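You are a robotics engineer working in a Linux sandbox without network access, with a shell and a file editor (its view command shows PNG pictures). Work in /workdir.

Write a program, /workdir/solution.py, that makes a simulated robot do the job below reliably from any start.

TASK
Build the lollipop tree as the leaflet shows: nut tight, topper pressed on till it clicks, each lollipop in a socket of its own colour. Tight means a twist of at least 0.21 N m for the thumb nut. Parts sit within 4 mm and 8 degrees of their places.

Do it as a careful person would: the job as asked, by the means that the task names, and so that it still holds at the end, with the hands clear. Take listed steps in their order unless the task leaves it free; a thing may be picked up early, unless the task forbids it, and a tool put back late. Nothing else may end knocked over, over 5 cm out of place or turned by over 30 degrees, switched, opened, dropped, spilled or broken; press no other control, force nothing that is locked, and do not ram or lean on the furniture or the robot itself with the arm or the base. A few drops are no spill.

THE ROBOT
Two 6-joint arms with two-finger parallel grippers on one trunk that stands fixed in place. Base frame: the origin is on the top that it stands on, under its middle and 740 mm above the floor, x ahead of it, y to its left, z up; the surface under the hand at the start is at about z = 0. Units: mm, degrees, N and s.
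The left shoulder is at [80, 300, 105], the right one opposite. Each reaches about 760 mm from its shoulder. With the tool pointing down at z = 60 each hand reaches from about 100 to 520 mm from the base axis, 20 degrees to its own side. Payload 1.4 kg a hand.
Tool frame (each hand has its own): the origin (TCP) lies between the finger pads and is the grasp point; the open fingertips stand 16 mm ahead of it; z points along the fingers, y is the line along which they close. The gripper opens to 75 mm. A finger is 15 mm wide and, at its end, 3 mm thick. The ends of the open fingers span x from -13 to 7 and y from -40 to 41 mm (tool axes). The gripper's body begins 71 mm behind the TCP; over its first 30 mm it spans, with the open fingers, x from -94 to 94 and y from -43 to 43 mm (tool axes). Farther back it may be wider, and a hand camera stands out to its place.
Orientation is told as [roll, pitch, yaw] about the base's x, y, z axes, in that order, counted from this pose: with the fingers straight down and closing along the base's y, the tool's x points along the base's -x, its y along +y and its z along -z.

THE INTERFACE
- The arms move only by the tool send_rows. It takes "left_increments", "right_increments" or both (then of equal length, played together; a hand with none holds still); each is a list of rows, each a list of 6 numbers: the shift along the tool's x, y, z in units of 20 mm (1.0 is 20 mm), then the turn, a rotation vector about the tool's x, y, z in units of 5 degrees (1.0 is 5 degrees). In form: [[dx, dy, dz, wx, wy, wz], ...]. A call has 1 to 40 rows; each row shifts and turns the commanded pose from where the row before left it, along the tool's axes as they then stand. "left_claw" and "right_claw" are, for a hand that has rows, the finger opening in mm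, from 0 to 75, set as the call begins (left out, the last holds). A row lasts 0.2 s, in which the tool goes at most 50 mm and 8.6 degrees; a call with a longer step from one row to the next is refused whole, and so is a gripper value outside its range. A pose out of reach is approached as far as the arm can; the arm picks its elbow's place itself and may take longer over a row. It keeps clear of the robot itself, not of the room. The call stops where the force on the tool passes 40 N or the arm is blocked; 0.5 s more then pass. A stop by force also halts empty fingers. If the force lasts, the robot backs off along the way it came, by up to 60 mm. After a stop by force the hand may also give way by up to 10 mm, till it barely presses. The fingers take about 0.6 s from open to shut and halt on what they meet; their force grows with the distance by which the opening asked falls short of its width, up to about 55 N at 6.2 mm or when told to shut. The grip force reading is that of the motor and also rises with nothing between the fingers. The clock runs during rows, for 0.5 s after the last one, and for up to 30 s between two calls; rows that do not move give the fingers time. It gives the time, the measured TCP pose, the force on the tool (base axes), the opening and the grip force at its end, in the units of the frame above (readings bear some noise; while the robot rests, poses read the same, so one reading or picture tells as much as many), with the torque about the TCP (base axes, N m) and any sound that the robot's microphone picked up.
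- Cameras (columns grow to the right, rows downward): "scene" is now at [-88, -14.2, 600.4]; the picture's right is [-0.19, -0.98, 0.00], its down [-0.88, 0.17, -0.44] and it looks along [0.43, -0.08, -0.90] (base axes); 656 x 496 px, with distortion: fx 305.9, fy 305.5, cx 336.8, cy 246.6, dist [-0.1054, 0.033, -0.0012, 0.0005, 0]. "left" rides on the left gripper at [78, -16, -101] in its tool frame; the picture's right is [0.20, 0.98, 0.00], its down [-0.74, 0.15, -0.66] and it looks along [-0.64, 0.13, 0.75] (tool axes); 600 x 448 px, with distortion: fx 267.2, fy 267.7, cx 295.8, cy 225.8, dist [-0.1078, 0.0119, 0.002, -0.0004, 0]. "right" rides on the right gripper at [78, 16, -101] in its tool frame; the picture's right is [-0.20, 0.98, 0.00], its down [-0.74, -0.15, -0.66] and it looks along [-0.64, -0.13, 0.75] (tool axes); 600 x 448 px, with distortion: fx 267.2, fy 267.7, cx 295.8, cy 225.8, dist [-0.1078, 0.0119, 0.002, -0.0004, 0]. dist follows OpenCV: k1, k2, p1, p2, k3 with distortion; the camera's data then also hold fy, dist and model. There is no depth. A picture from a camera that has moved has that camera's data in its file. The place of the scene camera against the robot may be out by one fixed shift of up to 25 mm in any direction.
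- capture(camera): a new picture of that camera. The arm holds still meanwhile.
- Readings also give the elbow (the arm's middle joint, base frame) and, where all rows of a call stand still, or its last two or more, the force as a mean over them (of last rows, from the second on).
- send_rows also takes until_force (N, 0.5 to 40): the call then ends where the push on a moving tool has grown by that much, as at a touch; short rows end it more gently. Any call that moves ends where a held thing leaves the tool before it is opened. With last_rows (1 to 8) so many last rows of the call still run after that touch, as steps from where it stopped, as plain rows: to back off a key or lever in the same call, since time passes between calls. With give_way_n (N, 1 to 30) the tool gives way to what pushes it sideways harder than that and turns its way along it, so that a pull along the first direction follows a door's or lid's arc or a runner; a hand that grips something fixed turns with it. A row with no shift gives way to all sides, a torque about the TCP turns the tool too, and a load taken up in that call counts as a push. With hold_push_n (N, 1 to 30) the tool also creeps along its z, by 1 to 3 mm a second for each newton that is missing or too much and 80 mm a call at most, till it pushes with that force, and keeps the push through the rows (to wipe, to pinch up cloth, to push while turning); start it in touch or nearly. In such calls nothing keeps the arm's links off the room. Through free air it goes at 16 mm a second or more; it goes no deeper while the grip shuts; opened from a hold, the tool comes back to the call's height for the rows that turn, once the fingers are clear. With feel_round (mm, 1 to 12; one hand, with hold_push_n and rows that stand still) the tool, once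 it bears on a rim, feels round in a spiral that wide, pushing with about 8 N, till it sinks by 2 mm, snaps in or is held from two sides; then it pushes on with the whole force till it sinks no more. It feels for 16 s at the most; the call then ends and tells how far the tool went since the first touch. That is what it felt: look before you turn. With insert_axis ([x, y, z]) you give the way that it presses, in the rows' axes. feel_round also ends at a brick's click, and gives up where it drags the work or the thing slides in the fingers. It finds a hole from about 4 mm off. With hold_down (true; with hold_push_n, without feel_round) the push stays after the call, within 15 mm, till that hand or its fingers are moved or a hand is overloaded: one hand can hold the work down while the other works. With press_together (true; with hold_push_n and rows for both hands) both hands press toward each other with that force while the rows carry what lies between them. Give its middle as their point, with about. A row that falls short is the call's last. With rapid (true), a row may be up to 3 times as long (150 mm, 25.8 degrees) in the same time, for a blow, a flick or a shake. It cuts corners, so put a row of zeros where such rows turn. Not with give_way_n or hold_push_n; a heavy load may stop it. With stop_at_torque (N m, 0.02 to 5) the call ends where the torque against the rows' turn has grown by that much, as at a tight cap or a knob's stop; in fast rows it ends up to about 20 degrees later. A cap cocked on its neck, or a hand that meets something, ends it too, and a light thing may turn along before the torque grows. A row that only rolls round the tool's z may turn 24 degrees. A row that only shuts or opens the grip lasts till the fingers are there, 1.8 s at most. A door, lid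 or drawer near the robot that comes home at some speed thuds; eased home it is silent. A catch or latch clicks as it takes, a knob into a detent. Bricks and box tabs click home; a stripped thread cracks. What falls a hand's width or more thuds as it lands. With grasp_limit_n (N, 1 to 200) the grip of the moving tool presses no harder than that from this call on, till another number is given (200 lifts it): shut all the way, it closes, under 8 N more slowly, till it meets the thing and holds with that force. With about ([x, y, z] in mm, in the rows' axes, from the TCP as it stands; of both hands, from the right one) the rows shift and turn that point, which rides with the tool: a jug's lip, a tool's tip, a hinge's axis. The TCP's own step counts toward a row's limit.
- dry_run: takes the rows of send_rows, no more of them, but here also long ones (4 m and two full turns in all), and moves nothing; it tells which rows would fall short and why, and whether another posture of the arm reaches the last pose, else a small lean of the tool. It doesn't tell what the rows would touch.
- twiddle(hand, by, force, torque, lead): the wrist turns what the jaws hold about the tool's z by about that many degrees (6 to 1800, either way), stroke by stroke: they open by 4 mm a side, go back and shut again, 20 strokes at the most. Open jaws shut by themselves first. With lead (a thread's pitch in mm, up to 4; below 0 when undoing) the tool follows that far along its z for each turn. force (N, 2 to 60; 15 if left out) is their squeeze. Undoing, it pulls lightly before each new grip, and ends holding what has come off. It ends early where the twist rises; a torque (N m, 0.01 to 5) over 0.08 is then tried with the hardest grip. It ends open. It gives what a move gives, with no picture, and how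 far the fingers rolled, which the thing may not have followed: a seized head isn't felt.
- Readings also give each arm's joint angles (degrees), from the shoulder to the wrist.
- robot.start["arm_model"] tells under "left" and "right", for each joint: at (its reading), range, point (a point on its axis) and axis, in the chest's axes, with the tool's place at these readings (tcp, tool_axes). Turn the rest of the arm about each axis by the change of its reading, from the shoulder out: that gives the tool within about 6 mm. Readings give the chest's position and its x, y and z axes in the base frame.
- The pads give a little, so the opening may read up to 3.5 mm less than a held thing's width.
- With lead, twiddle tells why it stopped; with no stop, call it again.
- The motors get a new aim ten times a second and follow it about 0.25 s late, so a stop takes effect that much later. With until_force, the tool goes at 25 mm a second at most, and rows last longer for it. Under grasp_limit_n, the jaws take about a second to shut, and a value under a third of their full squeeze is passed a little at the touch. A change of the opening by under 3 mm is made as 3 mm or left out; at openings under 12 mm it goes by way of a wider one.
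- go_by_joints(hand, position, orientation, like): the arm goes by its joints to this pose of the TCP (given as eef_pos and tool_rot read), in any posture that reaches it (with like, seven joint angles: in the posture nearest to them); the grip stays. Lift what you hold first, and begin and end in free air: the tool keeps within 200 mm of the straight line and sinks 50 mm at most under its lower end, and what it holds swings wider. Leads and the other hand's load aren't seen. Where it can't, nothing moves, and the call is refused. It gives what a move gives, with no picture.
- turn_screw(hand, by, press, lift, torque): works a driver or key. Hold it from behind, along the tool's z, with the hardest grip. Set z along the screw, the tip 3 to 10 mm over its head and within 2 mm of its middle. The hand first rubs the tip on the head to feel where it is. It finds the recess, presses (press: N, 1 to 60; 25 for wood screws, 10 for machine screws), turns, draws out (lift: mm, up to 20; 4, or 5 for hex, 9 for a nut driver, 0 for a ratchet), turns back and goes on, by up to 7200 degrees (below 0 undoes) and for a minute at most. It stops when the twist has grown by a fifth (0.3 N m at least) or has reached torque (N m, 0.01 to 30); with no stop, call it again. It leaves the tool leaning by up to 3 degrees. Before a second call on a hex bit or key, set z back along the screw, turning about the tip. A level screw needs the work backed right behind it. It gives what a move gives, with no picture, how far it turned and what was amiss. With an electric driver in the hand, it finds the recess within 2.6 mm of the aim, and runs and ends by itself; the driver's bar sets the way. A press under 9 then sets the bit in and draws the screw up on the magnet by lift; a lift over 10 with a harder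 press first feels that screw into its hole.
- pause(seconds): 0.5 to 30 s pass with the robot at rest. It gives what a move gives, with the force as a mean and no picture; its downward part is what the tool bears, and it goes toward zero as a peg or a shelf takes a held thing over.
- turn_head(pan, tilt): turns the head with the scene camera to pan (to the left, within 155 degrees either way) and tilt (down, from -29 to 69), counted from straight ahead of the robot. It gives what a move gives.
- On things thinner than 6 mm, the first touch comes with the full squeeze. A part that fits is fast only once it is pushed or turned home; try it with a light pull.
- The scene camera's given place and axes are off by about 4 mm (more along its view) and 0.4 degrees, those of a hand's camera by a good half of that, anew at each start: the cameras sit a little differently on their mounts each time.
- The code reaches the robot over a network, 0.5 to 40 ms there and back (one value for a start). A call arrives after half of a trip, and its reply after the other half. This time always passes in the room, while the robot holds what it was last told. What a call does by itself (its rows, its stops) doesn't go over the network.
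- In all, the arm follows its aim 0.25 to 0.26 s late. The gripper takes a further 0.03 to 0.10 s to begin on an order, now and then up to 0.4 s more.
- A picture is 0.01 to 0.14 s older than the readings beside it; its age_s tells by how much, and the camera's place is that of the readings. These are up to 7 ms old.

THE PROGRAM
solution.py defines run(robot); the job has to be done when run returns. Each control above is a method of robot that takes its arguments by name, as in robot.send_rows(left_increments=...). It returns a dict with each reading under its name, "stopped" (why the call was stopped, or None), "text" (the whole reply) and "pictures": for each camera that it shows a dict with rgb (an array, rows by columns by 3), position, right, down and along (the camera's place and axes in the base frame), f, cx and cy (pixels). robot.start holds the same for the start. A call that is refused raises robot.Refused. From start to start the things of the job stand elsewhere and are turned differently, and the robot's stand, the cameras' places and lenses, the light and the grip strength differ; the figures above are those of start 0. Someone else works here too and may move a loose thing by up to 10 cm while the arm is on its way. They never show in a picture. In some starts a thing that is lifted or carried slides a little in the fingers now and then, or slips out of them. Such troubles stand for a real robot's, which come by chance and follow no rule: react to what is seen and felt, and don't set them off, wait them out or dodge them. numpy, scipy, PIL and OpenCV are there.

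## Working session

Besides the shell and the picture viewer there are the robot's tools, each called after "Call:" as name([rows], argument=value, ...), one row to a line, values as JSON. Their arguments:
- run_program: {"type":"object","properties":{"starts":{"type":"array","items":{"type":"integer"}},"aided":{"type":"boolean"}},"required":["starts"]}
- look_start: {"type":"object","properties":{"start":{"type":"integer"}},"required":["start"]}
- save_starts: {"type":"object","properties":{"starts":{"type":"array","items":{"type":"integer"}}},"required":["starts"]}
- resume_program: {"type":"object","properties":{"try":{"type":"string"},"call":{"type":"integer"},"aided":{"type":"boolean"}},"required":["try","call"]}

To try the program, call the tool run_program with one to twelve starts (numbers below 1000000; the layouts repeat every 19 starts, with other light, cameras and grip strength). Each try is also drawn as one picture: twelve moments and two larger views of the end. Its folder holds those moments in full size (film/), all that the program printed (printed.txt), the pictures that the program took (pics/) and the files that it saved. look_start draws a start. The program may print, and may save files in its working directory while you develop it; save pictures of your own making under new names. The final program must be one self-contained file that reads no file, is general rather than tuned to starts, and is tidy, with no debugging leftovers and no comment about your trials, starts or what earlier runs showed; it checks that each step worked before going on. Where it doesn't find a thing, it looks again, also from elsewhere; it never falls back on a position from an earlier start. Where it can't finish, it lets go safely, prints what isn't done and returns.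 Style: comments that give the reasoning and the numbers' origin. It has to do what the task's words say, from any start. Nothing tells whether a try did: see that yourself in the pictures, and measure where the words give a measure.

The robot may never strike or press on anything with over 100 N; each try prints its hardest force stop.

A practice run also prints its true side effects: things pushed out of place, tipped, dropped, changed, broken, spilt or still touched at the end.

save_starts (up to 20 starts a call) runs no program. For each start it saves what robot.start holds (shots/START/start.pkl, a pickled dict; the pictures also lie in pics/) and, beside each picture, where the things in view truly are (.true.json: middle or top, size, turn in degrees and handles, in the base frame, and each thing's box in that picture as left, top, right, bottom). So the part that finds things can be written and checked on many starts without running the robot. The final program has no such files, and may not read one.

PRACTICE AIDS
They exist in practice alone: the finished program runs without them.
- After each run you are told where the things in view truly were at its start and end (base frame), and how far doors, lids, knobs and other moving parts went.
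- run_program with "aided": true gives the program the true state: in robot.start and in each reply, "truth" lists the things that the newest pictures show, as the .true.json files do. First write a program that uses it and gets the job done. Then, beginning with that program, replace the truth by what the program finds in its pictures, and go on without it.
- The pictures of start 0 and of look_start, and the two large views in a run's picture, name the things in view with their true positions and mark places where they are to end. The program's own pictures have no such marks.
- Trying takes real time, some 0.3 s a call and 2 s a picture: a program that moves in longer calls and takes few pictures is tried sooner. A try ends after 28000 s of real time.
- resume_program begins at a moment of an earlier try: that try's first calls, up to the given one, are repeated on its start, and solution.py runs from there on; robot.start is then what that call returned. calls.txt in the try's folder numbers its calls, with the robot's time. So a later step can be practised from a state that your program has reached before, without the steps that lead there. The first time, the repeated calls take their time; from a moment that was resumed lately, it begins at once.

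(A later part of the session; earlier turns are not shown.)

```bash
cd /workdir; sed -n 18,45p src/30_arm.py; cat src/40_camera.py src/50_parts.py src/60_fitting.py
```

```text
# About how far the hand goes (mm) for one degree of each joint.
LEVERS = np.array([8.0, 8, 7, 4.5, 3.5, 2.2])
# N m for each radian by which a joint is kept from its aim, as its readings show when it presses.
STIFFNESS = np.array([80.0, 80, 80, 10, 10, 10])


def spare(q, caution=1.0):
    """Degrees left before the nearest joint limit; -99 where there is no such posture.

    The elbow and the swing stay further from their ends, and the wrist 90 mm off the base's axis:
    near those, two joints do the same, and the controller might pick another posture than the one meant.
    """
    left = np.minimum(q - JOINT_LOW, JOINT_HIGH - q) - caution * np.array([0, 0, 11, 0, 10, 0])
    out = chain(q * [0, 1, 1, 1, 1, 1], 1)[4][..., 0, 3] - arm_foot(1)[0]
    return np.where(out > 90, left.min(-1), -99.0)


BARRED = "the controller keeps the arm from going there"


class Arm:
    """One arm. Poses are true ones; joint angles q are those that the motors read."""

    def __init__(self, robot, name):
        self.robot, self.name, self.side = robot, name, 1 if name == "left" else -1
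        self.forget()
        self.partner = None  # the other arm


# ----------------------------------------------------------------------------------------------
# Cameras
# ----------------------------------------------------------------------------------------------

class Lens:
    """A camera's optics, with OpenCV's distortion. Points are in the camera's frame."""

    def __init__(self, picture):
        self.focus = np.array([picture["f"], picture["fy"]])
        self.middle = np.array([picture["cx"], picture["cy"]])
        self.dist = np.array(picture["dist"], float)
        self.size = np.array(picture["rgb"].shape[1::-1])

    def pixels(self, points):
        depth = points[..., 2]
        x, y = points[..., 0] / np.maximum(depth, 1e-3), points[..., 1] / np.maximum(depth, 1e-3)
        k1, k2, p1, p2, _ = self.dist
        rr = x * x + y * y
        radial = 1 + (k1 + k2 * np.minimum(rr, 3)) * np.minimum(rr, 3)  # the formula folds back outside the picture
        bent = np.stack([x * radial + 2 * p1 * x * y + p2 * (rr + 2 * x * x),
                         y * radial + p1 * (rr + 2 * y * y) + 2 * p2 * x * y], -1)
        return np.where((depth > 1)[..., None], np.clip(bent * self.focus + self.middle, -9e3, 9e3), -9e3)

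    def rays(self, pixels):
        flat = ((np.asarray(pixels, float) - self.middle) / self.focus).reshape(-1, 1, 2)
        flat = cv2.undistortPointsIter(flat, np.eye(3), self.dist, None, None, (cv2.TERM_CRITERIA_COUNT, 20, 0))
        return unit(np.c_[flat[:, 0], np.ones(len(flat))]).reshape(np.shape(pixels)[:-1] + (3,))


def sample(image, pixels, smooth=True):
    """The image's values at any array of pixels; zero outside it."""
    flat = pixels.reshape(-1, 2).astype(np.float32)
    padded = np.r_[flat, np.zeros((-len(flat) % 1024 or 1024, 2), np.float32)].reshape(-1, 1024, 2)
    values = cv2.remap(image, padded, None, cv2.INTER_LINEAR if smooth else cv2.INTER_NEAREST)
    return values.reshape((-1,) + image.shape[2:])[:len(flat)].reshape(pixels.shape[:-1] + image.shape[2:])


def unhidden(lens, mount, opening, pad):
    """The part of a hand camera's picture that the hand itself leaves free."""
    fingers = [[(x, s * (opening / 2 + y), z) for z, back, thick in rows for x in (back, 6.5) for y in (0, thick)]
               for s in (-1, 1) for rows in zip(FINGER, FINGER[1:])]
    body = [(x, y, z) for x in (-94, -40, 8) for y in np.linspace(-52, 52, 5) for z in (-58, -95)]
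    hidden = np.zeros(lens.size[::-1], np.uint8)
    for piece in fingers + [body]:
        cv2.fillConvexPoly(hidden, cv2.convexHull(lens.pixels(carry(inverse(mount), piece)).round().astype(np.int32)), 1)
    return 1 - cv2.dilate(hidden, cv2.getStructuringElement(cv2.MORPH_ELLIPSE, (2 * pad + 1,) * 2))


class View:
    """A picture and where its camera stood. Its owner is an arm or the head; the given arms may be in its way."""

    def __init__(self, picture, owner, arms):
        self.rgb, self.lens, self.owner = picture["rgb"], Lens(picture), owner
        self.links = [arm.links() for arm in arms]
        self.given = frame(picture["position"], picture["along"], picture["right"])
        self.on_hand = isinstance(owner, Arm)
        if self.on_hand:
            self.q, self.opening = owner.q + owner.hang(owner.q), owner.opening
            self.given = inverse(owner.read) @ self.given
        self.correct()

    def correct(self):
        """Places the camera by what is known of its errors by now."""
        self.pose = self.mount = mounted(self.given, self.owner.mount)
        self.free = np.ones(self.rgb.shape[:2], np.uint8)
        if self.on_hand:
            self.tool = self.owner.stand @ forward(self.q + self.owner.zeros, self.owner.side)
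            self.pose = self.tool @ self.mount
            # 5 mm of unknown mount move the fingers' image by 14 px.
            self.free = unhidden(self.lens, self.mount, self.opening, 16 if self.owner.doubt else 3)
        self.free[:2] = self.free[-2:] = self.free[:, :2] = self.free[:, -2:] = 0

    @property
    def eye(self):
        return self.pose[:3, 3]

    def pixels(self, points):
        return self.lens.pixels((points - self.eye) @ self.pose[:3, :3])

    def rays(self, pixels):
        return self.lens.rays(pixels) @ self.pose[:3, :3].T

    def scale(self, point):
        """Pixels to the millimetre at a point."""
        return self.lens.focus[0] / norm(point - self.eye)

    def sees(self, points):
        return sample(self.free, self.pixels(np.asarray(points, float)), False) > 0

    def colours(self, points):
        return sample(self.rgb, self.pixels(points)).astype(np.float32)


class Head:
    """The head with the scene camera."""

    name = "scene"

    def __init__(self, robot, arms):
        self.robot, self.arms, self.mount = robot, arms, np.zeros(6)

    def look(self, pan):
        self.robot.turn_head(pan=float(pan), tilt=55)  # at this tilt the table's whole depth is in the picture
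        return View(self.robot.capture(camera="scene")["pictures"]["scene"], self, self.arms)


def snap(arm):
    arm.last_view = View(arm.robot.capture(camera=arm.name)["pictures"][arm.name], arm, [arm])
    return arm.last_view


def mounted(given, error):
    return shift(error[:3]) @ given @ pose_of(np.r_[0, 0, 0, error[3:]])


# ----------------------------------------------------------------------------------------------
# The kit. Sizes (mm) were measured in calibrated pictures of the parts.
# ----------------------------------------------------------------------------------------------

STALKED, RINGS = ("lollipop", "topper"), ("short sleeve", "long sleeve", "nut")
HEIGHTS = {"base": 22, "short sleeve": 22, "large tier": 15.5, "long sleeve": 45.5, "small tier": 15.5, "nut": 13.5}
CHAMFER, SHOULDER, STUD_TOP = 112, 119.5, 150.5  # heights on the post
STACK_TOP = sum(HEIGHTS.values()) - HEIGHTS["nut"]
THREAD_TOP, PITCH = 128, 1.25  # over its thread the stud is plain, and the nut slides
TOPPER_DEPTH = 8.5  # how far it goes onto the stud
SOCKET_LENGTH, SOCKET_DEPTH = 25, 21
RACK_TOP, RACK_CELL = 25, 48  # a rack has a hole in the middle of each square of this size


def lollipop(colour):
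    """Head, twist of the wrapper, stick. Its origin is the head's middle; z runs down the stick."""
    solids = [ball((0, 0, 0), 12.6, colour), rod(12 * Z, 22.3 * Z, 2.5, colour, 5.3), rod(22.3 * Z, 77.2 * Z, 1.9, "white")]
    return Thing("lollipop", solids, colour=colour, name=colour + " lollipop")


def topper():
    """Ball, stem and foot, with axes like a lollipop's."""
    solids = [ball((0, 0, 0), 19.5, "pink"), rod(19 * Z, 36 * Z, 4.8, "white"), rod(36 * Z, 41 * Z, 4.8, "white", 8),
              rod(41 * Z, 52.3 * Z, 8, "white", 12.6)]
    return Thing("topper", solids, colour="pink")


def sleeve(kind):
    return Thing(kind, [rod(0 * Z, HEIGHTS[kind] * Z, 14, "red")], colour="red")


def nut():
    return Thing("nut", [rod(0 * Z, HEIGHTS["nut"] * Z, 15.9, "brass")], colour="brass")


def tier(kind):
    """Hub, disc and sockets, which lean out by 16 degrees. The hole's long side lies along x."""
    radius, colours = (82, ("red", "yellow") * 4) if kind == "large tier" else (52, ("green", "purple", "orange") * 2)
    solids = [rod(3.5 * Z, HEIGHTS[kind] * Z, 13.5), rod(0 * Z, 3.5 * Z, radius, "white")]
    for k, colour in enumerate(colours):
        place = turn(2, 360 * k / len(colours)) @ shift((radius - 12, 0, 3.5)) @ turn(1, 16)
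        solids.append(rod(*carry(place, [0 * Z, SOCKET_LENGTH * Z]), 5.9, colour))
    return Thing(kind, solids, colour="white")


def base():
    """Disc, its rise, the post (which mirrors the disc, so has no outline), its chamfer and the stud."""
    chamfer = block(shift(Z * (CHAMFER + SHOULDER) / 2), (16, 10, SHOULDER - CHAMFER), "steel")
    chamfer.corners[chamfer.corners[:, 2] > CHAMFER + 1, 0] *= 9 / 16
    solids = [rod(0 * Z, 11 * Z, 74.6, "red"), rod(11 * Z, HEIGHTS["base"] * Z, 70, None, 14),
              block(shift(Z * CHAMFER / 2), (16, 10, CHAMFER)), chamfer, rod(SHOULDER * Z, STUD_TOP * Z, 3.9)]
    return Thing("base", solids, colour="red")


def rack(length):
    return Thing("rack", [block(shift(RACK_TOP / 2 * Z), (length, 90, RACK_TOP), "pine")], colour="pine", name=f"{length} mm rack")


def leaflet():
    """The sheet, from its lower edge, and the wedge behind it."""
    solids = [block(turn(1, 22.4) @ shift((2, 0, 146)), (4, 420, 292), "white"), block(shift((90, 0, 60)), (80, 420, 120))]
    return Thing("leaflet", solids, colour="white")


def length_of(thing):
    """From the ball's middle to the other end."""
    return thing.solids[-1].pose[2, 3] + thing.solids[-1].half[2]


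def middle_of(thing):
    """The middle of the solid by which it is taken."""
    return (thing.pose @ thing.solids[0].pose)[:3, 3]


def end_of(thing):
    """The middle of the end that goes into or onto its place."""
    return thing.place + thing.axis * (length_of(thing) if thing.kind in STALKED else 0)


def width_of(thing, part=0):
    return 2 * thing.solids[part].extent[0]


# ----------------------------------------------------------------------------------------------
# Laying a thing's shape over pictures
# ----------------------------------------------------------------------------------------------

# Each colour as a stretch in the plane of log(red / green) and log(green / blue), from its look in
# glare to its look in shade, and half the stretch's width. Lights and cameras shift it by 0.06.
COLOURS = {"red": ((0.65, 0.02), (1.6, 0.3), 0.24), "orange": ((0.68, 0.7), (0.72, 1.6), 0.2),
           "yellow": ((0.15, 0.85), (0.2, 1.9), 0.2), "brass": ((0.26, 0.9), (0.42, 1.7), 0.24),
           "green": ((-0.45, 0.55), (-0.8, 1.05), 0.24), "purple": ((0.25, -0.35), (0.6, -0.9), 0.2),
           "pink": ((0.5, -0.24), (0.85, -0.26), 0.18), "wood": ((0.16, 0.18), (0.34, 0.42), 0.12),
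           "white": ((0.0, 0.0), (0.06, 0.1), 0.17), "pine": ((0.26, 0.42), (0.45, 0.65), 0.13)}


def tint(rgb):
    logs = np.log(rgb.astype(np.float32) + 6)  # the 6 keeps the grain of dark pixels from counting as colour
    return logs[..., 0] - logs[..., 1], logs[..., 1] - logs[..., 2]


def likeness(tints, colour):
    """From 0 to 1, how well tints match a colour."""
    (a, b), (far_a, far_b), width = COLOURS[colour]
    a, b, da, db = tints[0] - a, tints[1] - b, far_a - a, far_b - b
    along = np.clip((a * da + b * db) / (da * da + db * db), 0, 1)
    return np.clip(2 - 1.5 * np.hypot(a - along * da, b - along * db) / width, 0, 1)


def contrast(inside, outside, colour):
    """From 0 to 1, how much two colours look like the two sides of the edge of a thing of this colour."""
    if colour == "steel":  # it has any look but that of the red base behind it
        return contrast(outside, inside, "red")
    own = likeness(tint(inside), colour)
    if colour in ("white", "pine"):  # pale things differ from the table more in brightness than in tint
        channel = 2 if colour == "white" else 1
        return own * np.clip(np.log((inside[..., channel] + 6) / (outside[..., channel] + 6)) / 0.3, 0, 1)
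    return np.clip(own - likeness(tint(outside), colour), 0, 1)


def outline(solid, eye, spacing):
    """Points on a solid's outline as seen from the eye, with outward directions; in the thing's frame."""
    middle = solid.pose[:3, 3]
    ahead, distance = unit(middle - eye), norm(middle - eye)
    across = np.array(square_to(ahead))
    if solid.corners is None:
        n = max(12, int(2 * np.pi * solid.skin / spacing))
        out, lean = ring(1, 0, n)[:, :2] @ across, solid.skin / distance
        return middle + solid.skin * (out * np.sqrt(1 - lean**2) - ahead * lean), out
    rays = solid.corners - eye
    flat = rays @ across.T / np.maximum(rays @ ahead, 1)[:, None] * distance
    hull = cv2.convexHull(flat.astype(np.float32), returnPoints=False)[:, 0]
    hull = np.r_[hull, hull[0]]
    length = np.r_[0, np.cumsum(norm(np.diff(flat[hull], axis=0)))]
    n = int(np.clip(length[-1] / spacing, 12, 70))
    where = np.interp((np.arange(n) + 0.5) / n * length[-1], length, np.arange(len(hull)))
    a, b = solid.corners[hull[where.astype(int)]], solid.corners[hull[where.astype(int) + 1]]
    points = a + (b - a) * (where % 1)[:, None]
    out = unit(np.cross(b - a, points - eye))
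    return points, out * np.sign(np.sum(out * (points - middle), 1))[:, None]


def hidden(points, view, things):
    """For each point, whether one of the things stands between it and the camera.

    The camera's own hand is in view.free, and the trunk's padded shape is too generous to tell by.
    """
    rays = view.eye - points
    steps = np.r_[1.5:20:2.5, 20:70:5, 70:norm(rays).max():9]
    way = points[:, None] + unit(rays)[:, None] * np.minimum(steps, norm(rays)[:, None])[..., None]
    low, high, covered = way.min((0, 1)), way.max((0, 1)), np.zeros(len(points), bool)
    for thing in [*things, *view.links]:
        a, b = thing.bounds()
        if thing.name not in (view.owner.name, "trunk") and (a < high).all() and (b > low).all():
            near = np.nonzero(((way > a) & (way < b)).all(-1))
            covered[near[0][thing.distance(way[near]) < -0.2]] = True
    return covered


class Edges:
    """A thing's outline in one view, and where the picture shows an edge near each point of it."""

    def __init__(self, thing, view, reach, others):
        self.view, eye = view, carry(inverse(thing.pose), [view.eye])[0]
        scale = view.scale(thing.place)
        pieces = [(k, *outline(solid, eye, max(1.5, 2.5 / scale))) for k, solid in enumerate(thing.solids) if solid.colour]
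        solid = np.concatenate([np.full(len(points), k) for k, points, _ in pieces])
        points, out = (np.concatenate([piece[k] for piece in pieces]) for k in (1, 2))
        placed, beside = carry(thing.pose, points), carry(thing.pose, points + 0.5 * out)
        shown = view.sees(placed)
        if shown.any():
            shown[shown] = ~hidden(beside[shown], view, [thing, *others])
        self.solid, self.points = solid[shown], points[shown]
        pixels = view.pixels(placed[shown])
        tangent = unit(view.pixels(placed + np.cross(beside - placed, unit(placed - view.eye)))[shown] - pixels)
        self.normal = tangent[:, ::-1] * [1, -1]
        self.normal *= np.sign(np.sum(self.normal * (view.pixels(beside[shown]) - pixels), 1))[:, None]
        self.pixels, self.strength = pixels, np.zeros(len(pixels))
        if len(pixels):
            self.search(thing, max(1.5, reach * scale), scale)

    def search(self, thing, reach, scale):
        """Colours are read every half pixel across the outline, and compared 2 px to either side."""
        n = int(np.ceil(2 * reach))
        offsets = np.arange(-n - 4, n + 5) / 2
        across = self.pixels[:, None] + self.normal[:, None] * offsets[:, None]
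        rgb, free = sample(self.view.rgb, across).astype(np.float32), sample(self.view.free, across, False)
        inside, outside, score = rgb[:, :-8].copy(), rgb[:, 8:], np.zeros((len(rgb), 2 * n + 1))
        for k in np.unique(self.solid):
            solid, mine = thing.solids[k], self.solid == k
            if solid.corners is not None and solid.radius and solid.radius * scale < 2.5:
                inside[mine] = rgb[mine, 2:-6]  # a thin rod is narrower than that
            score[mine] = contrast(inside[mine], outside[mine], solid.colour)
        # The edge lies where the colour changes fastest from the inner one to the outer one.
        slope = np.sum((rgb[:, 3:-5] - rgb[:, 5:-3]) * unit(inside - outside), -1)
        score *= free[:, :-8] * free[:, 8:]
        best = (score * np.sqrt(np.maximum(slope, 0)) / (1 + (offsets[4:-4] / reach) ** 2 / 2)).argmax(1)
        rows = np.arange(len(rgb))
        way = unit(inside[rows, best] - outside[rows, best])
        near = best[:, None] + np.arange(1, 8)
        drop = np.maximum(-np.diff(np.sum(rgb[rows[:, None], near] * way[:, None], -1)), 0) ** 2 + 1e-6
        found = np.sum(drop * (offsets[near[:, :-1]] + 0.25), 1) / drop.sum(1)
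        self.pixels = self.pixels + self.normal * found[:, None]
        self.strength = score[rows, best] * np.clip(slope[rows, best] / 6, 0, 1)

    def misses(self, pose):
        return np.sum((self.view.pixels(carry(pose, self.points)) - self.pixels) * self.normal, 1)


class Fit:
    """The pose at which a thing's outline best meets the edges in some views.

    spread tells how far the present pose may be out: mm along and degrees about the given axes,
    through the thing's origin. share is, for each solid, the part of its visible outline that was
    found, and count the number of outline points that it rests on.
    """

    def __init__(self, thing, views, spread, reaches=(5, 2.5, 1.2), others=(), axes=np.eye(4)):
        about = shift(thing.place) @ frame(np.zeros(3), axes[:3, 2], axes[:3, 0])
        rest, spread, x = inverse(about) @ thing.pose, np.array(spread, float), np.zeros(6)

        def posed(x):
            return about @ pose_of(x * spread) @ rest

        for reach in reaches:
            edges = [Edges(thing.at(posed(x)), view, reach, others) for view in views]

            def misses(x):
                pose = posed(x)
                return np.concatenate([np.zeros(0)] + [e.misses(pose) for e in edges])

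            strength = np.concatenate([np.zeros(0)] + [e.strength for e in edges])
            # Neighbouring points share their errors, so a view counts as 25 of them at the most.
            weight = np.concatenate([np.zeros(0)] + [e.strength * min(1, 5 / np.sqrt(e.strength.sum() + 1)) for e in edges])
            wide = np.concatenate([np.zeros(0)] + [np.full(len(e.points), reach * e.view.scale(thing.place)) for e in edges])
            for narrowing in (0.6, 0.35, 0.2):
                tolerance = np.maximum(0.5, wide * narrowing)
                trust = weight / tolerance / np.sqrt(1 + (misses(x) / tolerance) ** 2)
                x, covariance = least_squares(lambda x: np.r_[trust * misses(x), x], x, 1)
        self.pose, self.doubt = posed(x), np.sqrt(np.diag(covariance)) * spread
        solid = np.concatenate([np.zeros(0, int)] + [e.solid for e in edges])
        self.count = np.bincount(solid, minlength=len(thing.solids))
        met = (strength > 0.3) & (np.abs(misses(x)) < np.maximum(1.0, 0.6 * wide))
        self.share = np.bincount(solid, met, len(thing.solids)) / np.maximum(self.count, 1)
        self.quality, self.edges = met.sum() / max(len(met), 1), edges
```

```bash
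cd /workdir; cat src/70_workplace.py src/75_planning.py
```

```text
# ----------------------------------------------------------------------------------------------
# The workplace
# ----------------------------------------------------------------------------------------------

TABLE_HALF = np.array([417, 620])
PARKED = np.array([0, -25, 75, 65, 0, 0.0])  # folded back, with the hand half a metre up


def kit():
    """The loose parts that the leaflet lists."""
    colours = ("red", "yellow") * 4 + ("green", "purple", "orange") * 2
    return [tier("large tier"), tier("small tier"), sleeve("short sleeve"), sleeve("long sleeve"), nut(), topper(),
            *map(lollipop, colours)]


def slab(height):
    return Thing("slab", [block(np.eye(4), (4000, 4000, 2 * height))], np.eye(4))


class Workplace:
    """What is known of the table and of all that is on it."""

    def __init__(self, robot):
        self.arms = [Arm(robot, name) for name in ("left", "right")]
        self.arms[0].partner, self.arms[1].partner = self.arms[::-1]
        self.head = Head(robot, self.arms)
        self.room, self.things = [], []  # what can't move; what lies loose
        self.tree = []  # the base and the parts that are on it

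    def known(self, without=()):
        return [thing for thing in self.room + self.things + self.tree if thing not in without]

    def hands(self):
        """The arms and their loads, as things that hide others."""
        return [arm.as_seen() for arm in self.arms] + [arm.held for arm in self.arms if arm.load]

    def space(self, arm, more=()):
        """An arm's room as things stand, with its load and the other arm."""
        return Space(arm, [*self.known(), *more, arm.partner.as_thing()], load=arm.load)

    def travel(self, arm, q):
        """Takes an arm to a posture, over the height of any lying thing that may have been moved."""
        if spare(q, 0.1) < -2:
            raise Trouble("a place is out of the arm's reach")
        arm.way_back = None
        ends = arm.balls(np.array([arm.q, q]), Space(arm, [], load=arm.load).hand)
        lowest = (ends[0][..., 2] - ends[1]).min()
        self.space(arm, [slab(min(35, lowest - 2))] if lowest > 5 else []).go(q)

    def park(self, but=None):
        """Folds the arms back. One that shuts the other in goes first."""
        for arm in self.arms:
            if arm is not but and np.abs(arm.q - PARKED).max() > 5:
                try:
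                    self.travel(arm, PARKED)
                except NoWay:
                    self.travel(arm.partner, PARKED)
                    self.travel(arm, PARKED)

    def on_table(self, points, margin=0):
        """Whether points lie on the table, and not under or behind the leaflet."""
        inside = (np.abs(carry(inverse(self.table), points)[..., :2]) < TABLE_HALF - margin).all(-1)
        for thing in self.things:
            if thing.kind == "leaflet":
                local = carry(inverse(thing.pose), points)
                inside &= (local[..., 0] < -8 - margin) | (np.abs(local[..., 1]) > thing.solids[0].half[1] + margin)
        return inside

    def find_furniture(self, views, margin):
        """The table with the walls at its far and left edges, the base and the leaflet."""
        self.things, self.tree = [], [find_large(base(), views, [], norm(GRID - 300 * X) < 400)]
        if not self.tree[0]:
            raise Trouble("the base isn't in sight")
        # The base stands near the table's middle; that tells this table from its neighbour.
        _, self.table = best_place(from_above(views, ["wood"], 0)[0], TABLE_HALF, yaws=range(-4, 5), rim=40,
                                   allowed=norm(GRID - self.tree[0].place) < 50)
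        walls = [block(shift((TABLE_HALF[0] + 500 - margin, 0, 0)), (1000, 4000, 4000)),
                 block(shift((0, TABLE_HALF[1] + 500 - margin, 0)), (4000, 1000, 4000)),
                 block(shift((0, -TABLE_HALF[1] - 650 + margin, 0)), (4000, 1000, 700))]  # the next table's things
        self.room = trunk([arm.foot for arm in self.arms], 12) + [Thing("wall", [wall], self.table) for wall in walls]
        found = find_large(leaflet(), views, self.room, self.on_table(GRID) & (GRID[..., 0] > self.tree[0].place[0] + 80))
        if not found:
            raise Trouble("the leaflet isn't in sight")
        self.things.append(found)

    def missing(self):
        """The parts of the kit whose place isn't known."""
        parts = kit()
        for thing in self.things + self.tree + [arm.load for arm in self.arms if arm.load]:
            parts = [part for part in parts if part is not next((p for p in parts if p.name == thing.name), None)]
        return parts

    def find_parts(self, views, allowed=True):
        """Adds those of the missing things that these views show."""
        allowed = allowed & self.on_table(GRID)
        racks = [thing for thing in map(rack, (192, 144)) if all(thing.name != other.name for other in self.things)]
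        for thing in [part for part in self.missing() if "tier" in part.kind]:
            found = find_large(thing, views, self.known(), allowed)
            self.things += [turn_by_hole(found, nearest_views(views, found.place, 4))] if found else []
        # Either rack may pass for the other, so the better match goes first.
        for thing in sorted(racks, key=lambda thing: -spot_large(thing, views, self.known(), allowed)[0]):
            found = find_large(thing, views, self.known(), allowed)
            self.things += [found] if found else []
        small = [part for part in self.missing() if "tier" not in part.kind]
        for _, thing in find_small(small, views, self.known(), allowed) if small else []:
            if any(part.name == thing.name for part in self.missing()):
                self.things.append(thing)

    def overview(self, arm, most, more):
        """Hand camera views of an arm's side of the table, from postures that differ in every joint."""
        views, cells = [snap(arm)], GRID[::10, ::10] + 10 * Z
        cells = cells[self.on_table(cells) & (cells[..., 0] > 0)]
        q = RNG.uniform([-110, -30, 40, 30, -45, -110], [110, 60, 130, 82, 45, 110], (12000, 6))
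        cameras = arm.tool(q) @ views[0].mount
        good = np.flatnonzero((spare(q) > 5) & (cameras[:, 2, 2] < -0.65) & (cameras[:, 2, 3] < 400))
        good = good[self.space(arm, more).gap(q[good]) > 15][:700]
        q, cameras = q[good], cameras[good]
        local = carry(inverse(cameras), cells)
        # A cell counts where it is in the picture, near enough and seen from more than 36 degrees up.
        shown = (sample(views[0].free, views[0].lens.pixels(local), False) * np.clip((650 - norm(local)) / 250, 0, 1)
                 * (norm(local) < 1.7 * cameras[:, 2, 3:]))
        own_side, count, chosen = 1 / (1 + np.exp(-arm.side * cells[:, 1] / 80)), np.zeros(len(cells)), []
        while len(chosen) < min(most, len(q)):
            gain = shown @ (own_side * (0.6**count + 0.02)) + 1e-6
            if chosen:
                gain *= np.minimum(1, norm((q[:, None] - q[chosen]) / [75, 45, 45, 38, 45, 105]).min(1))
            chosen.append(gain.argmax())
            count += shown[chosen[-1]]
        while chosen:
            k = chosen.pop(np.argmin(norm(q[chosen] - arm.q)))
            try:
                self.space(arm, more).go(q[k])
                views.append(snap(arm))
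            except Trouble:
                continue
        self.space(arm, more).go(PARKED)
        return views

    def viewpoints(self, arm, points, distances, elevations, more=()):
        """Postures in which an arm's camera has all these points in its picture, with the camera's place at each."""
        n, view = 50000, arm.last_view
        up = np.radians(RNG.uniform(*elevations, n))[:, None]
        ahead = heading(RNG.uniform(0, 360, n)) * np.cos(up) - Z * np.sin(up)
        eyes = np.mean(points, 0) - ahead * RNG.uniform(*distances, (n, 1))
        cameras = frame(eyes, ahead + RNG.normal(size=(n, 3)) * 0.3, RNG.normal(size=(n, 3)))
        q = arm.joints(cameras @ inverse(view.mount))
        free = cv2.erode(unhidden(view.lens, view.mount, arm.opening, 3), np.ones((41, 41)), borderValue=0)
        good = (spare(q) > 4) & sample(free, view.lens.pixels(carry(inverse(cameras), points)), False).all(1)
        q, eyes = q[good][:500], eyes[good][:500]
        clear = self.space(arm, [slab(35), *more]).gap(q) > 14
        return q[clear], eyes[clear]

    def look_at(self, point, n, distances=(150, 220), elevations=(35, 85), arms=None):
        """Up to n close views of a point from each arm that can get them, from different sides."""
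        views, tried = [], []
        for arm in arms or self.arms:
            self.park(but=arm)
            q, eyes = self.viewpoints(arm, [point], distances, elevations)
            for _ in range(min(n, len(q))):
                apart = np.min([angle(eyes - point, eye - point) for eye in tried] + [np.full(len(q), 50)], 0)
                best = (apart - norm((q - arm.q) * LEVERS) / 60).argmax()
                tried.append(eyes[best])
                try:
                    self.travel(arm, q[best])
                    views.append(snap(arm))
                except Trouble:
                    continue
        return views

    def survey(self):
        """Looks over the table, calibrates the arms and cameras by what they see, and finds all things."""
        self.head.mount = np.zeros(6)
        for arm in self.arms:
            arm.forget()
        views = [self.head.look(pan) for pan in (40, -40, 0)]
        # The head's camera may be out by 25 mm. Till the things are known, the arms keep above a
        # lollipop that stands in its rack, and wide of the post and the leaflet.
        self.find_furniture(views, 25)
        unknown = [slab(100), Thing("post", [rod(0 * Z, 160 * Z, 50)], self.tree[0].pose),
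                   Thing("leaflet", [block(turn(1, 22) @ shift((80, 0, 160)), (210, 490, 330))], self.things[0].pose)]
        for arm in self.arms:
            views += self.overview(arm, 12, unknown)
        self.calibration = Calibration(self.arms, self.head, views)
        self.calibration.by_spots()
        for reaches in ((8, 5, 3, 2), (3, 1.5)):
            self.find_furniture(views, 5)
            self.find_parts(views)
            miss = self.calibration.by_things([t for t in self.tree + self.things if t.kind not in ("leaflet", "rack")], reaches)
        if miss > 1:
            raise Trouble("the cameras' pictures don't agree with one another")

    def gone(self, thing, views):
        """Whether these views have a clear sight of a thing's place, and it isn't there."""
        views = [view for view in nearest_views(views, middle_of(thing), 4) if view.scale(thing.place) > 0.45]
        fit = refit(thing, views, self.known([thing]), (4, 2))
        return fit.count.sum() >= 25 and max(belief(thing, fit), fit.quality * ("tier" not in thing.kind)) < 0.2

    def update(self, views):
        """Takes things that have gone off the map, and enters those that the views show."""
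        if views:
            gone = [thing for thing in self.things if thing.kind != "leaflet" and self.gone(thing, views)]
            self.things = [thing for thing in self.things if thing not in gone]
            self.find_parts(views, np.any([view.sees(GRID) for view in views], 0))
            # No search goes after a rack, so the arms keep clear of its old place till they know a new one.
            self.things += [t for t in gone if t.kind == "rack" and all(t.name != other.name for other in self.things)]

    def search(self, near=None):
        """Looks for the missing things: round a point, then on the tree, then over the whole table."""
        if near is not None:
            views = []
            for arm in sorted(self.arms, key=lambda arm: norm(arm.foot - near)):
                views += self.look_at(near, 3, (240, 330), (50, 85), [arm]) if len(views) < 3 else []
            self.update(views)
        if self.missing() and len(self.tree) > 2:  # it may have fallen onto a tier
            self.update(self.look_at(self.tree[0].place + 90 * Z, 3, (220, 290), (30, 70)))
        if self.missing():
            self.park()
            views = [self.head.look(pan) for pan in (40, -40, 0)]
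            for arm in self.arms:
                views += self.overview(arm, 7, [slab(100)])
            self.update(views)


# ----------------------------------------------------------------------------------------------
# Choosing how to hold a thing
# ----------------------------------------------------------------------------------------------

TURNS = turn(2, np.arange(0, 360, 10.0))
FLIP = turn(0, 180)
LEAST_GAP = 1.5  # the hand's balls are that much too large in places
HOVER = 62  # from this height a thing is looked at, and to this it is lifted: it clears a rack's hole
LIFTS = np.array([0, 18, 40, HOVER])
TILTS = (-30, -20, -12, 12, 20, 26, 32)  # upright, the hand's body would be over the hole, in the post's way
BODY, STICK = 0, -1  # the solids by which a thing may be taken


def hold(thing, slant):
    """A thing's pose in the tool frame, with its axis slanting by this angle from the fingers to the camera."""
    if thing.kind in STALKED:  # a lollipop's head lies 13 mm over the table, and the tips stay 3.5 mm over it
        return shift((-2.5, 0, 6 if thing.kind == "lollipop" else 3)) @ turn(1, slant)
    # The tips reach 13 mm down a sleeve, and to 2.5 mm over the table or the tier's disc.
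    floor = max(HEIGHTS[thing.kind] - 13, 6 if "tier" in thing.kind else 2.5)
    tilt = np.radians(180 - slant)
    return shift((-1, 0, 10)) @ turn(1, slant) @ shift(-(floor + 5.5 * np.cos(tilt) + 4 * abs(np.sin(tilt))) * Z)


def holds(thing):
    """The holds in which a thing can be fitted, and what each costs (as mm of gap).

    A stick has to point to the camera's side, to be seen, and the nearer it lies to the fingers'
    line, the less of its tip's place is lost when the ball turns in the pads. The steepest holds
    on a ring serve for one that has fallen over.
    """
    if thing.kind in STALKED:
        slants = np.array([48, 53, 58, 64, 71])
        return np.array([hold(thing, slant) for slant in slants]), np.abs(slants - 54) / 6
    tilts = np.array(TILTS + (-52, -42, 42, 52) * (thing.kind in RINGS))
    return np.array([hold(thing, 180 - tilt) for tilt in tilts]), np.abs(tilts) / 12 + 5 * (np.abs(tilts) > 40)


def stances(thing):
    """The thing's pose, with a round one's x turned downward; a ring also end for end."""
    if "tier" in thing.kind:
        return thing.pose[None]
    pose = frame(thing.place, thing.axis, X if abs(thing.axis[2]) > 0.9 else -Z)
    return np.array([pose, end_for_end(thing.at(pose))] if thing.kind in RINGS else [pose])


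def end_for_end(thing):
    return thing.pose @ shift(HEIGHTS[thing.kind] * Z) @ FLIP


def handles(thing):
    return (BODY, STICK) if thing.kind == "lollipop" else (BODY,)


def racked(thing):
    return thing.kind == "lollipop" and thing.axis[2] < -0.85


def to_hole(thing, rack):
    """The way from where a stick enters a rack's top to the nearest hole."""
    entry = carry(inverse(rack.pose), [thing.place + thing.axis * (RACK_TOP - thing.place[2]) / thing.axis[2]])[0]
    return rack.pose[:3, :2] @ (RACK_CELL / 2 - (entry[:2] + rack.solids[0].half[0] * X[:2]) % RACK_CELL)


def wedged_in(thing, others):
    """The rack in whose wood a lollipop's stick is wedged, or None. A free stick is within 3 mm of a hole's middle."""
    racks = [other for other in others if other.kind == "rack" and racked(thing) and other.distance(end_of(thing)) < 0]
    return next((rack for rack in racks if norm(to_hole(thing, rack)) > 6), None)


def approaches(grasps, out):
    """For any array of grasp poses, the poses by which the hand comes to each and leaves it."""
    return shift(LIFTS[:, None] * out[..., None, :]) @ grasps[..., None, :, :]


def rest_of(thing, part):
    """What the fingers have to miss on the thing that they take by this part."""
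    solids = thing.solids[:STICK] if part == STICK else thing.solids[1 if thing.kind in STALKED else 2:]
    return [Thing("rest", solids, thing.pose)] if solids else []


def fitting_grasps(thing, poses):
    """For any array of a thing's poses, the tool's in each hold and at each turn about its axis."""
    return poses[..., None, None, :, :] @ TURNS @ inverse(holds(thing)[0])[:, None]


def any_grasps(thing, part):
    """All the ways to take a thing that will do for laying it down elsewhere."""
    pose = stances(thing)[0]
    if part == STICK:  # the tips reach 4 mm past it
        held = np.array([shift((-1, 0, 11.5)) @ turn(1, slant) @ shift(-along * Z)
                         for slant in (-130, -110, -90, -70, -50, 50, 70, 90, 110, 130) for along in (33, 44, 55, 66)])
        return (pose @ TURNS @ inverse(held)[:, None]).reshape(-1, 4, 4)
    grasps = [fitting_grasps(thing, pose)]
    if racked(thing):
        grasps.append(pose @ TURNS @ inverse(np.array([hold(thing, slant) for slant in (-70, -50, -25, 0, 25)]))[:, None])
    elif thing.kind in STALKED:  # a ball is the same from all sides; a finger that leans sideways can't reach as deep
        held = np.array([shift((0, 0, 3.5 * (roll != 0))) @ hold(thing, 180 - tilt) @ turn(0, roll)
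                         for tilt in range(-60, 46, 15) for roll in (-24, -12, 0, 12, 24)])
        grasps.append(shift(thing.place) @ turn(2, bearing(thing.axis)) @ TURNS @ inverse(held)[:, None])
    return np.concatenate(grasps).reshape(-1, 4, 4)


def askew(thing, grasps, part):
    """What grasps cost whose pads don't bear squarely on the band round a lying ball."""
    if thing.kind not in STALKED or racked(thing):
        return 0
    return 20 * np.abs(grasps[..., 2, 1]) + 6 * np.abs(grasps[..., :3, 1] @ thing.axis) + 7 * (part == STICK)


class Goal:
    """Where a thing belongs: its pose on a part of the tree, and from what height over that it begins.

    A part on the post may be let go a little early, to slide the rest, where the post's top would
    meet the hand. mark is the solid on the same part by which a stalk's end is lined up.
    """

    def __init__(self, thing, parent, pose, start, slides=(0,), mark=None):
        self.thing, self.parent, self.pose, self.start, self.slides, self.mark = thing, parent, pose, start, slides, mark

    @property
    def seat(self):
        return self.parent.pose @ self.pose

    @property
    def out(self):
        return self.seat[:3, 2] * (-1 if self.thing.kind in STALKED else 1)

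    def at(self, height):
        return shift(np.asarray(height, float)[..., None] * self.out) @ self.seat

    def height_of(self, thing):
        return (thing.place - self.seat[:3, 3]) @ self.out

    def rate(self, space, held, turns=TURNS):
        """For each hold and each turn about the thing's axis, a score (-99 if it won't do) and the slide."""
        scores, slides = np.full((len(held), len(turns)), -99.0), np.zeros((len(held), len(turns)))
        for slide in self.slides:
            heights = np.linspace(slide, self.start + 8, 2 + int((self.start + 8 - slide) / 22))
            gaps = space.way_gap(self.at(heights) @ (turns @ inverse(held)[:, None])[:, :, None], scores < 0)
            score = np.where(gaps > LEAST_GAP, np.minimum(gaps, 12) + (40 - slide) / 5, -99)
            slides[score > scores], scores = slide, np.maximum(score, scores)
        return scores, slides
```

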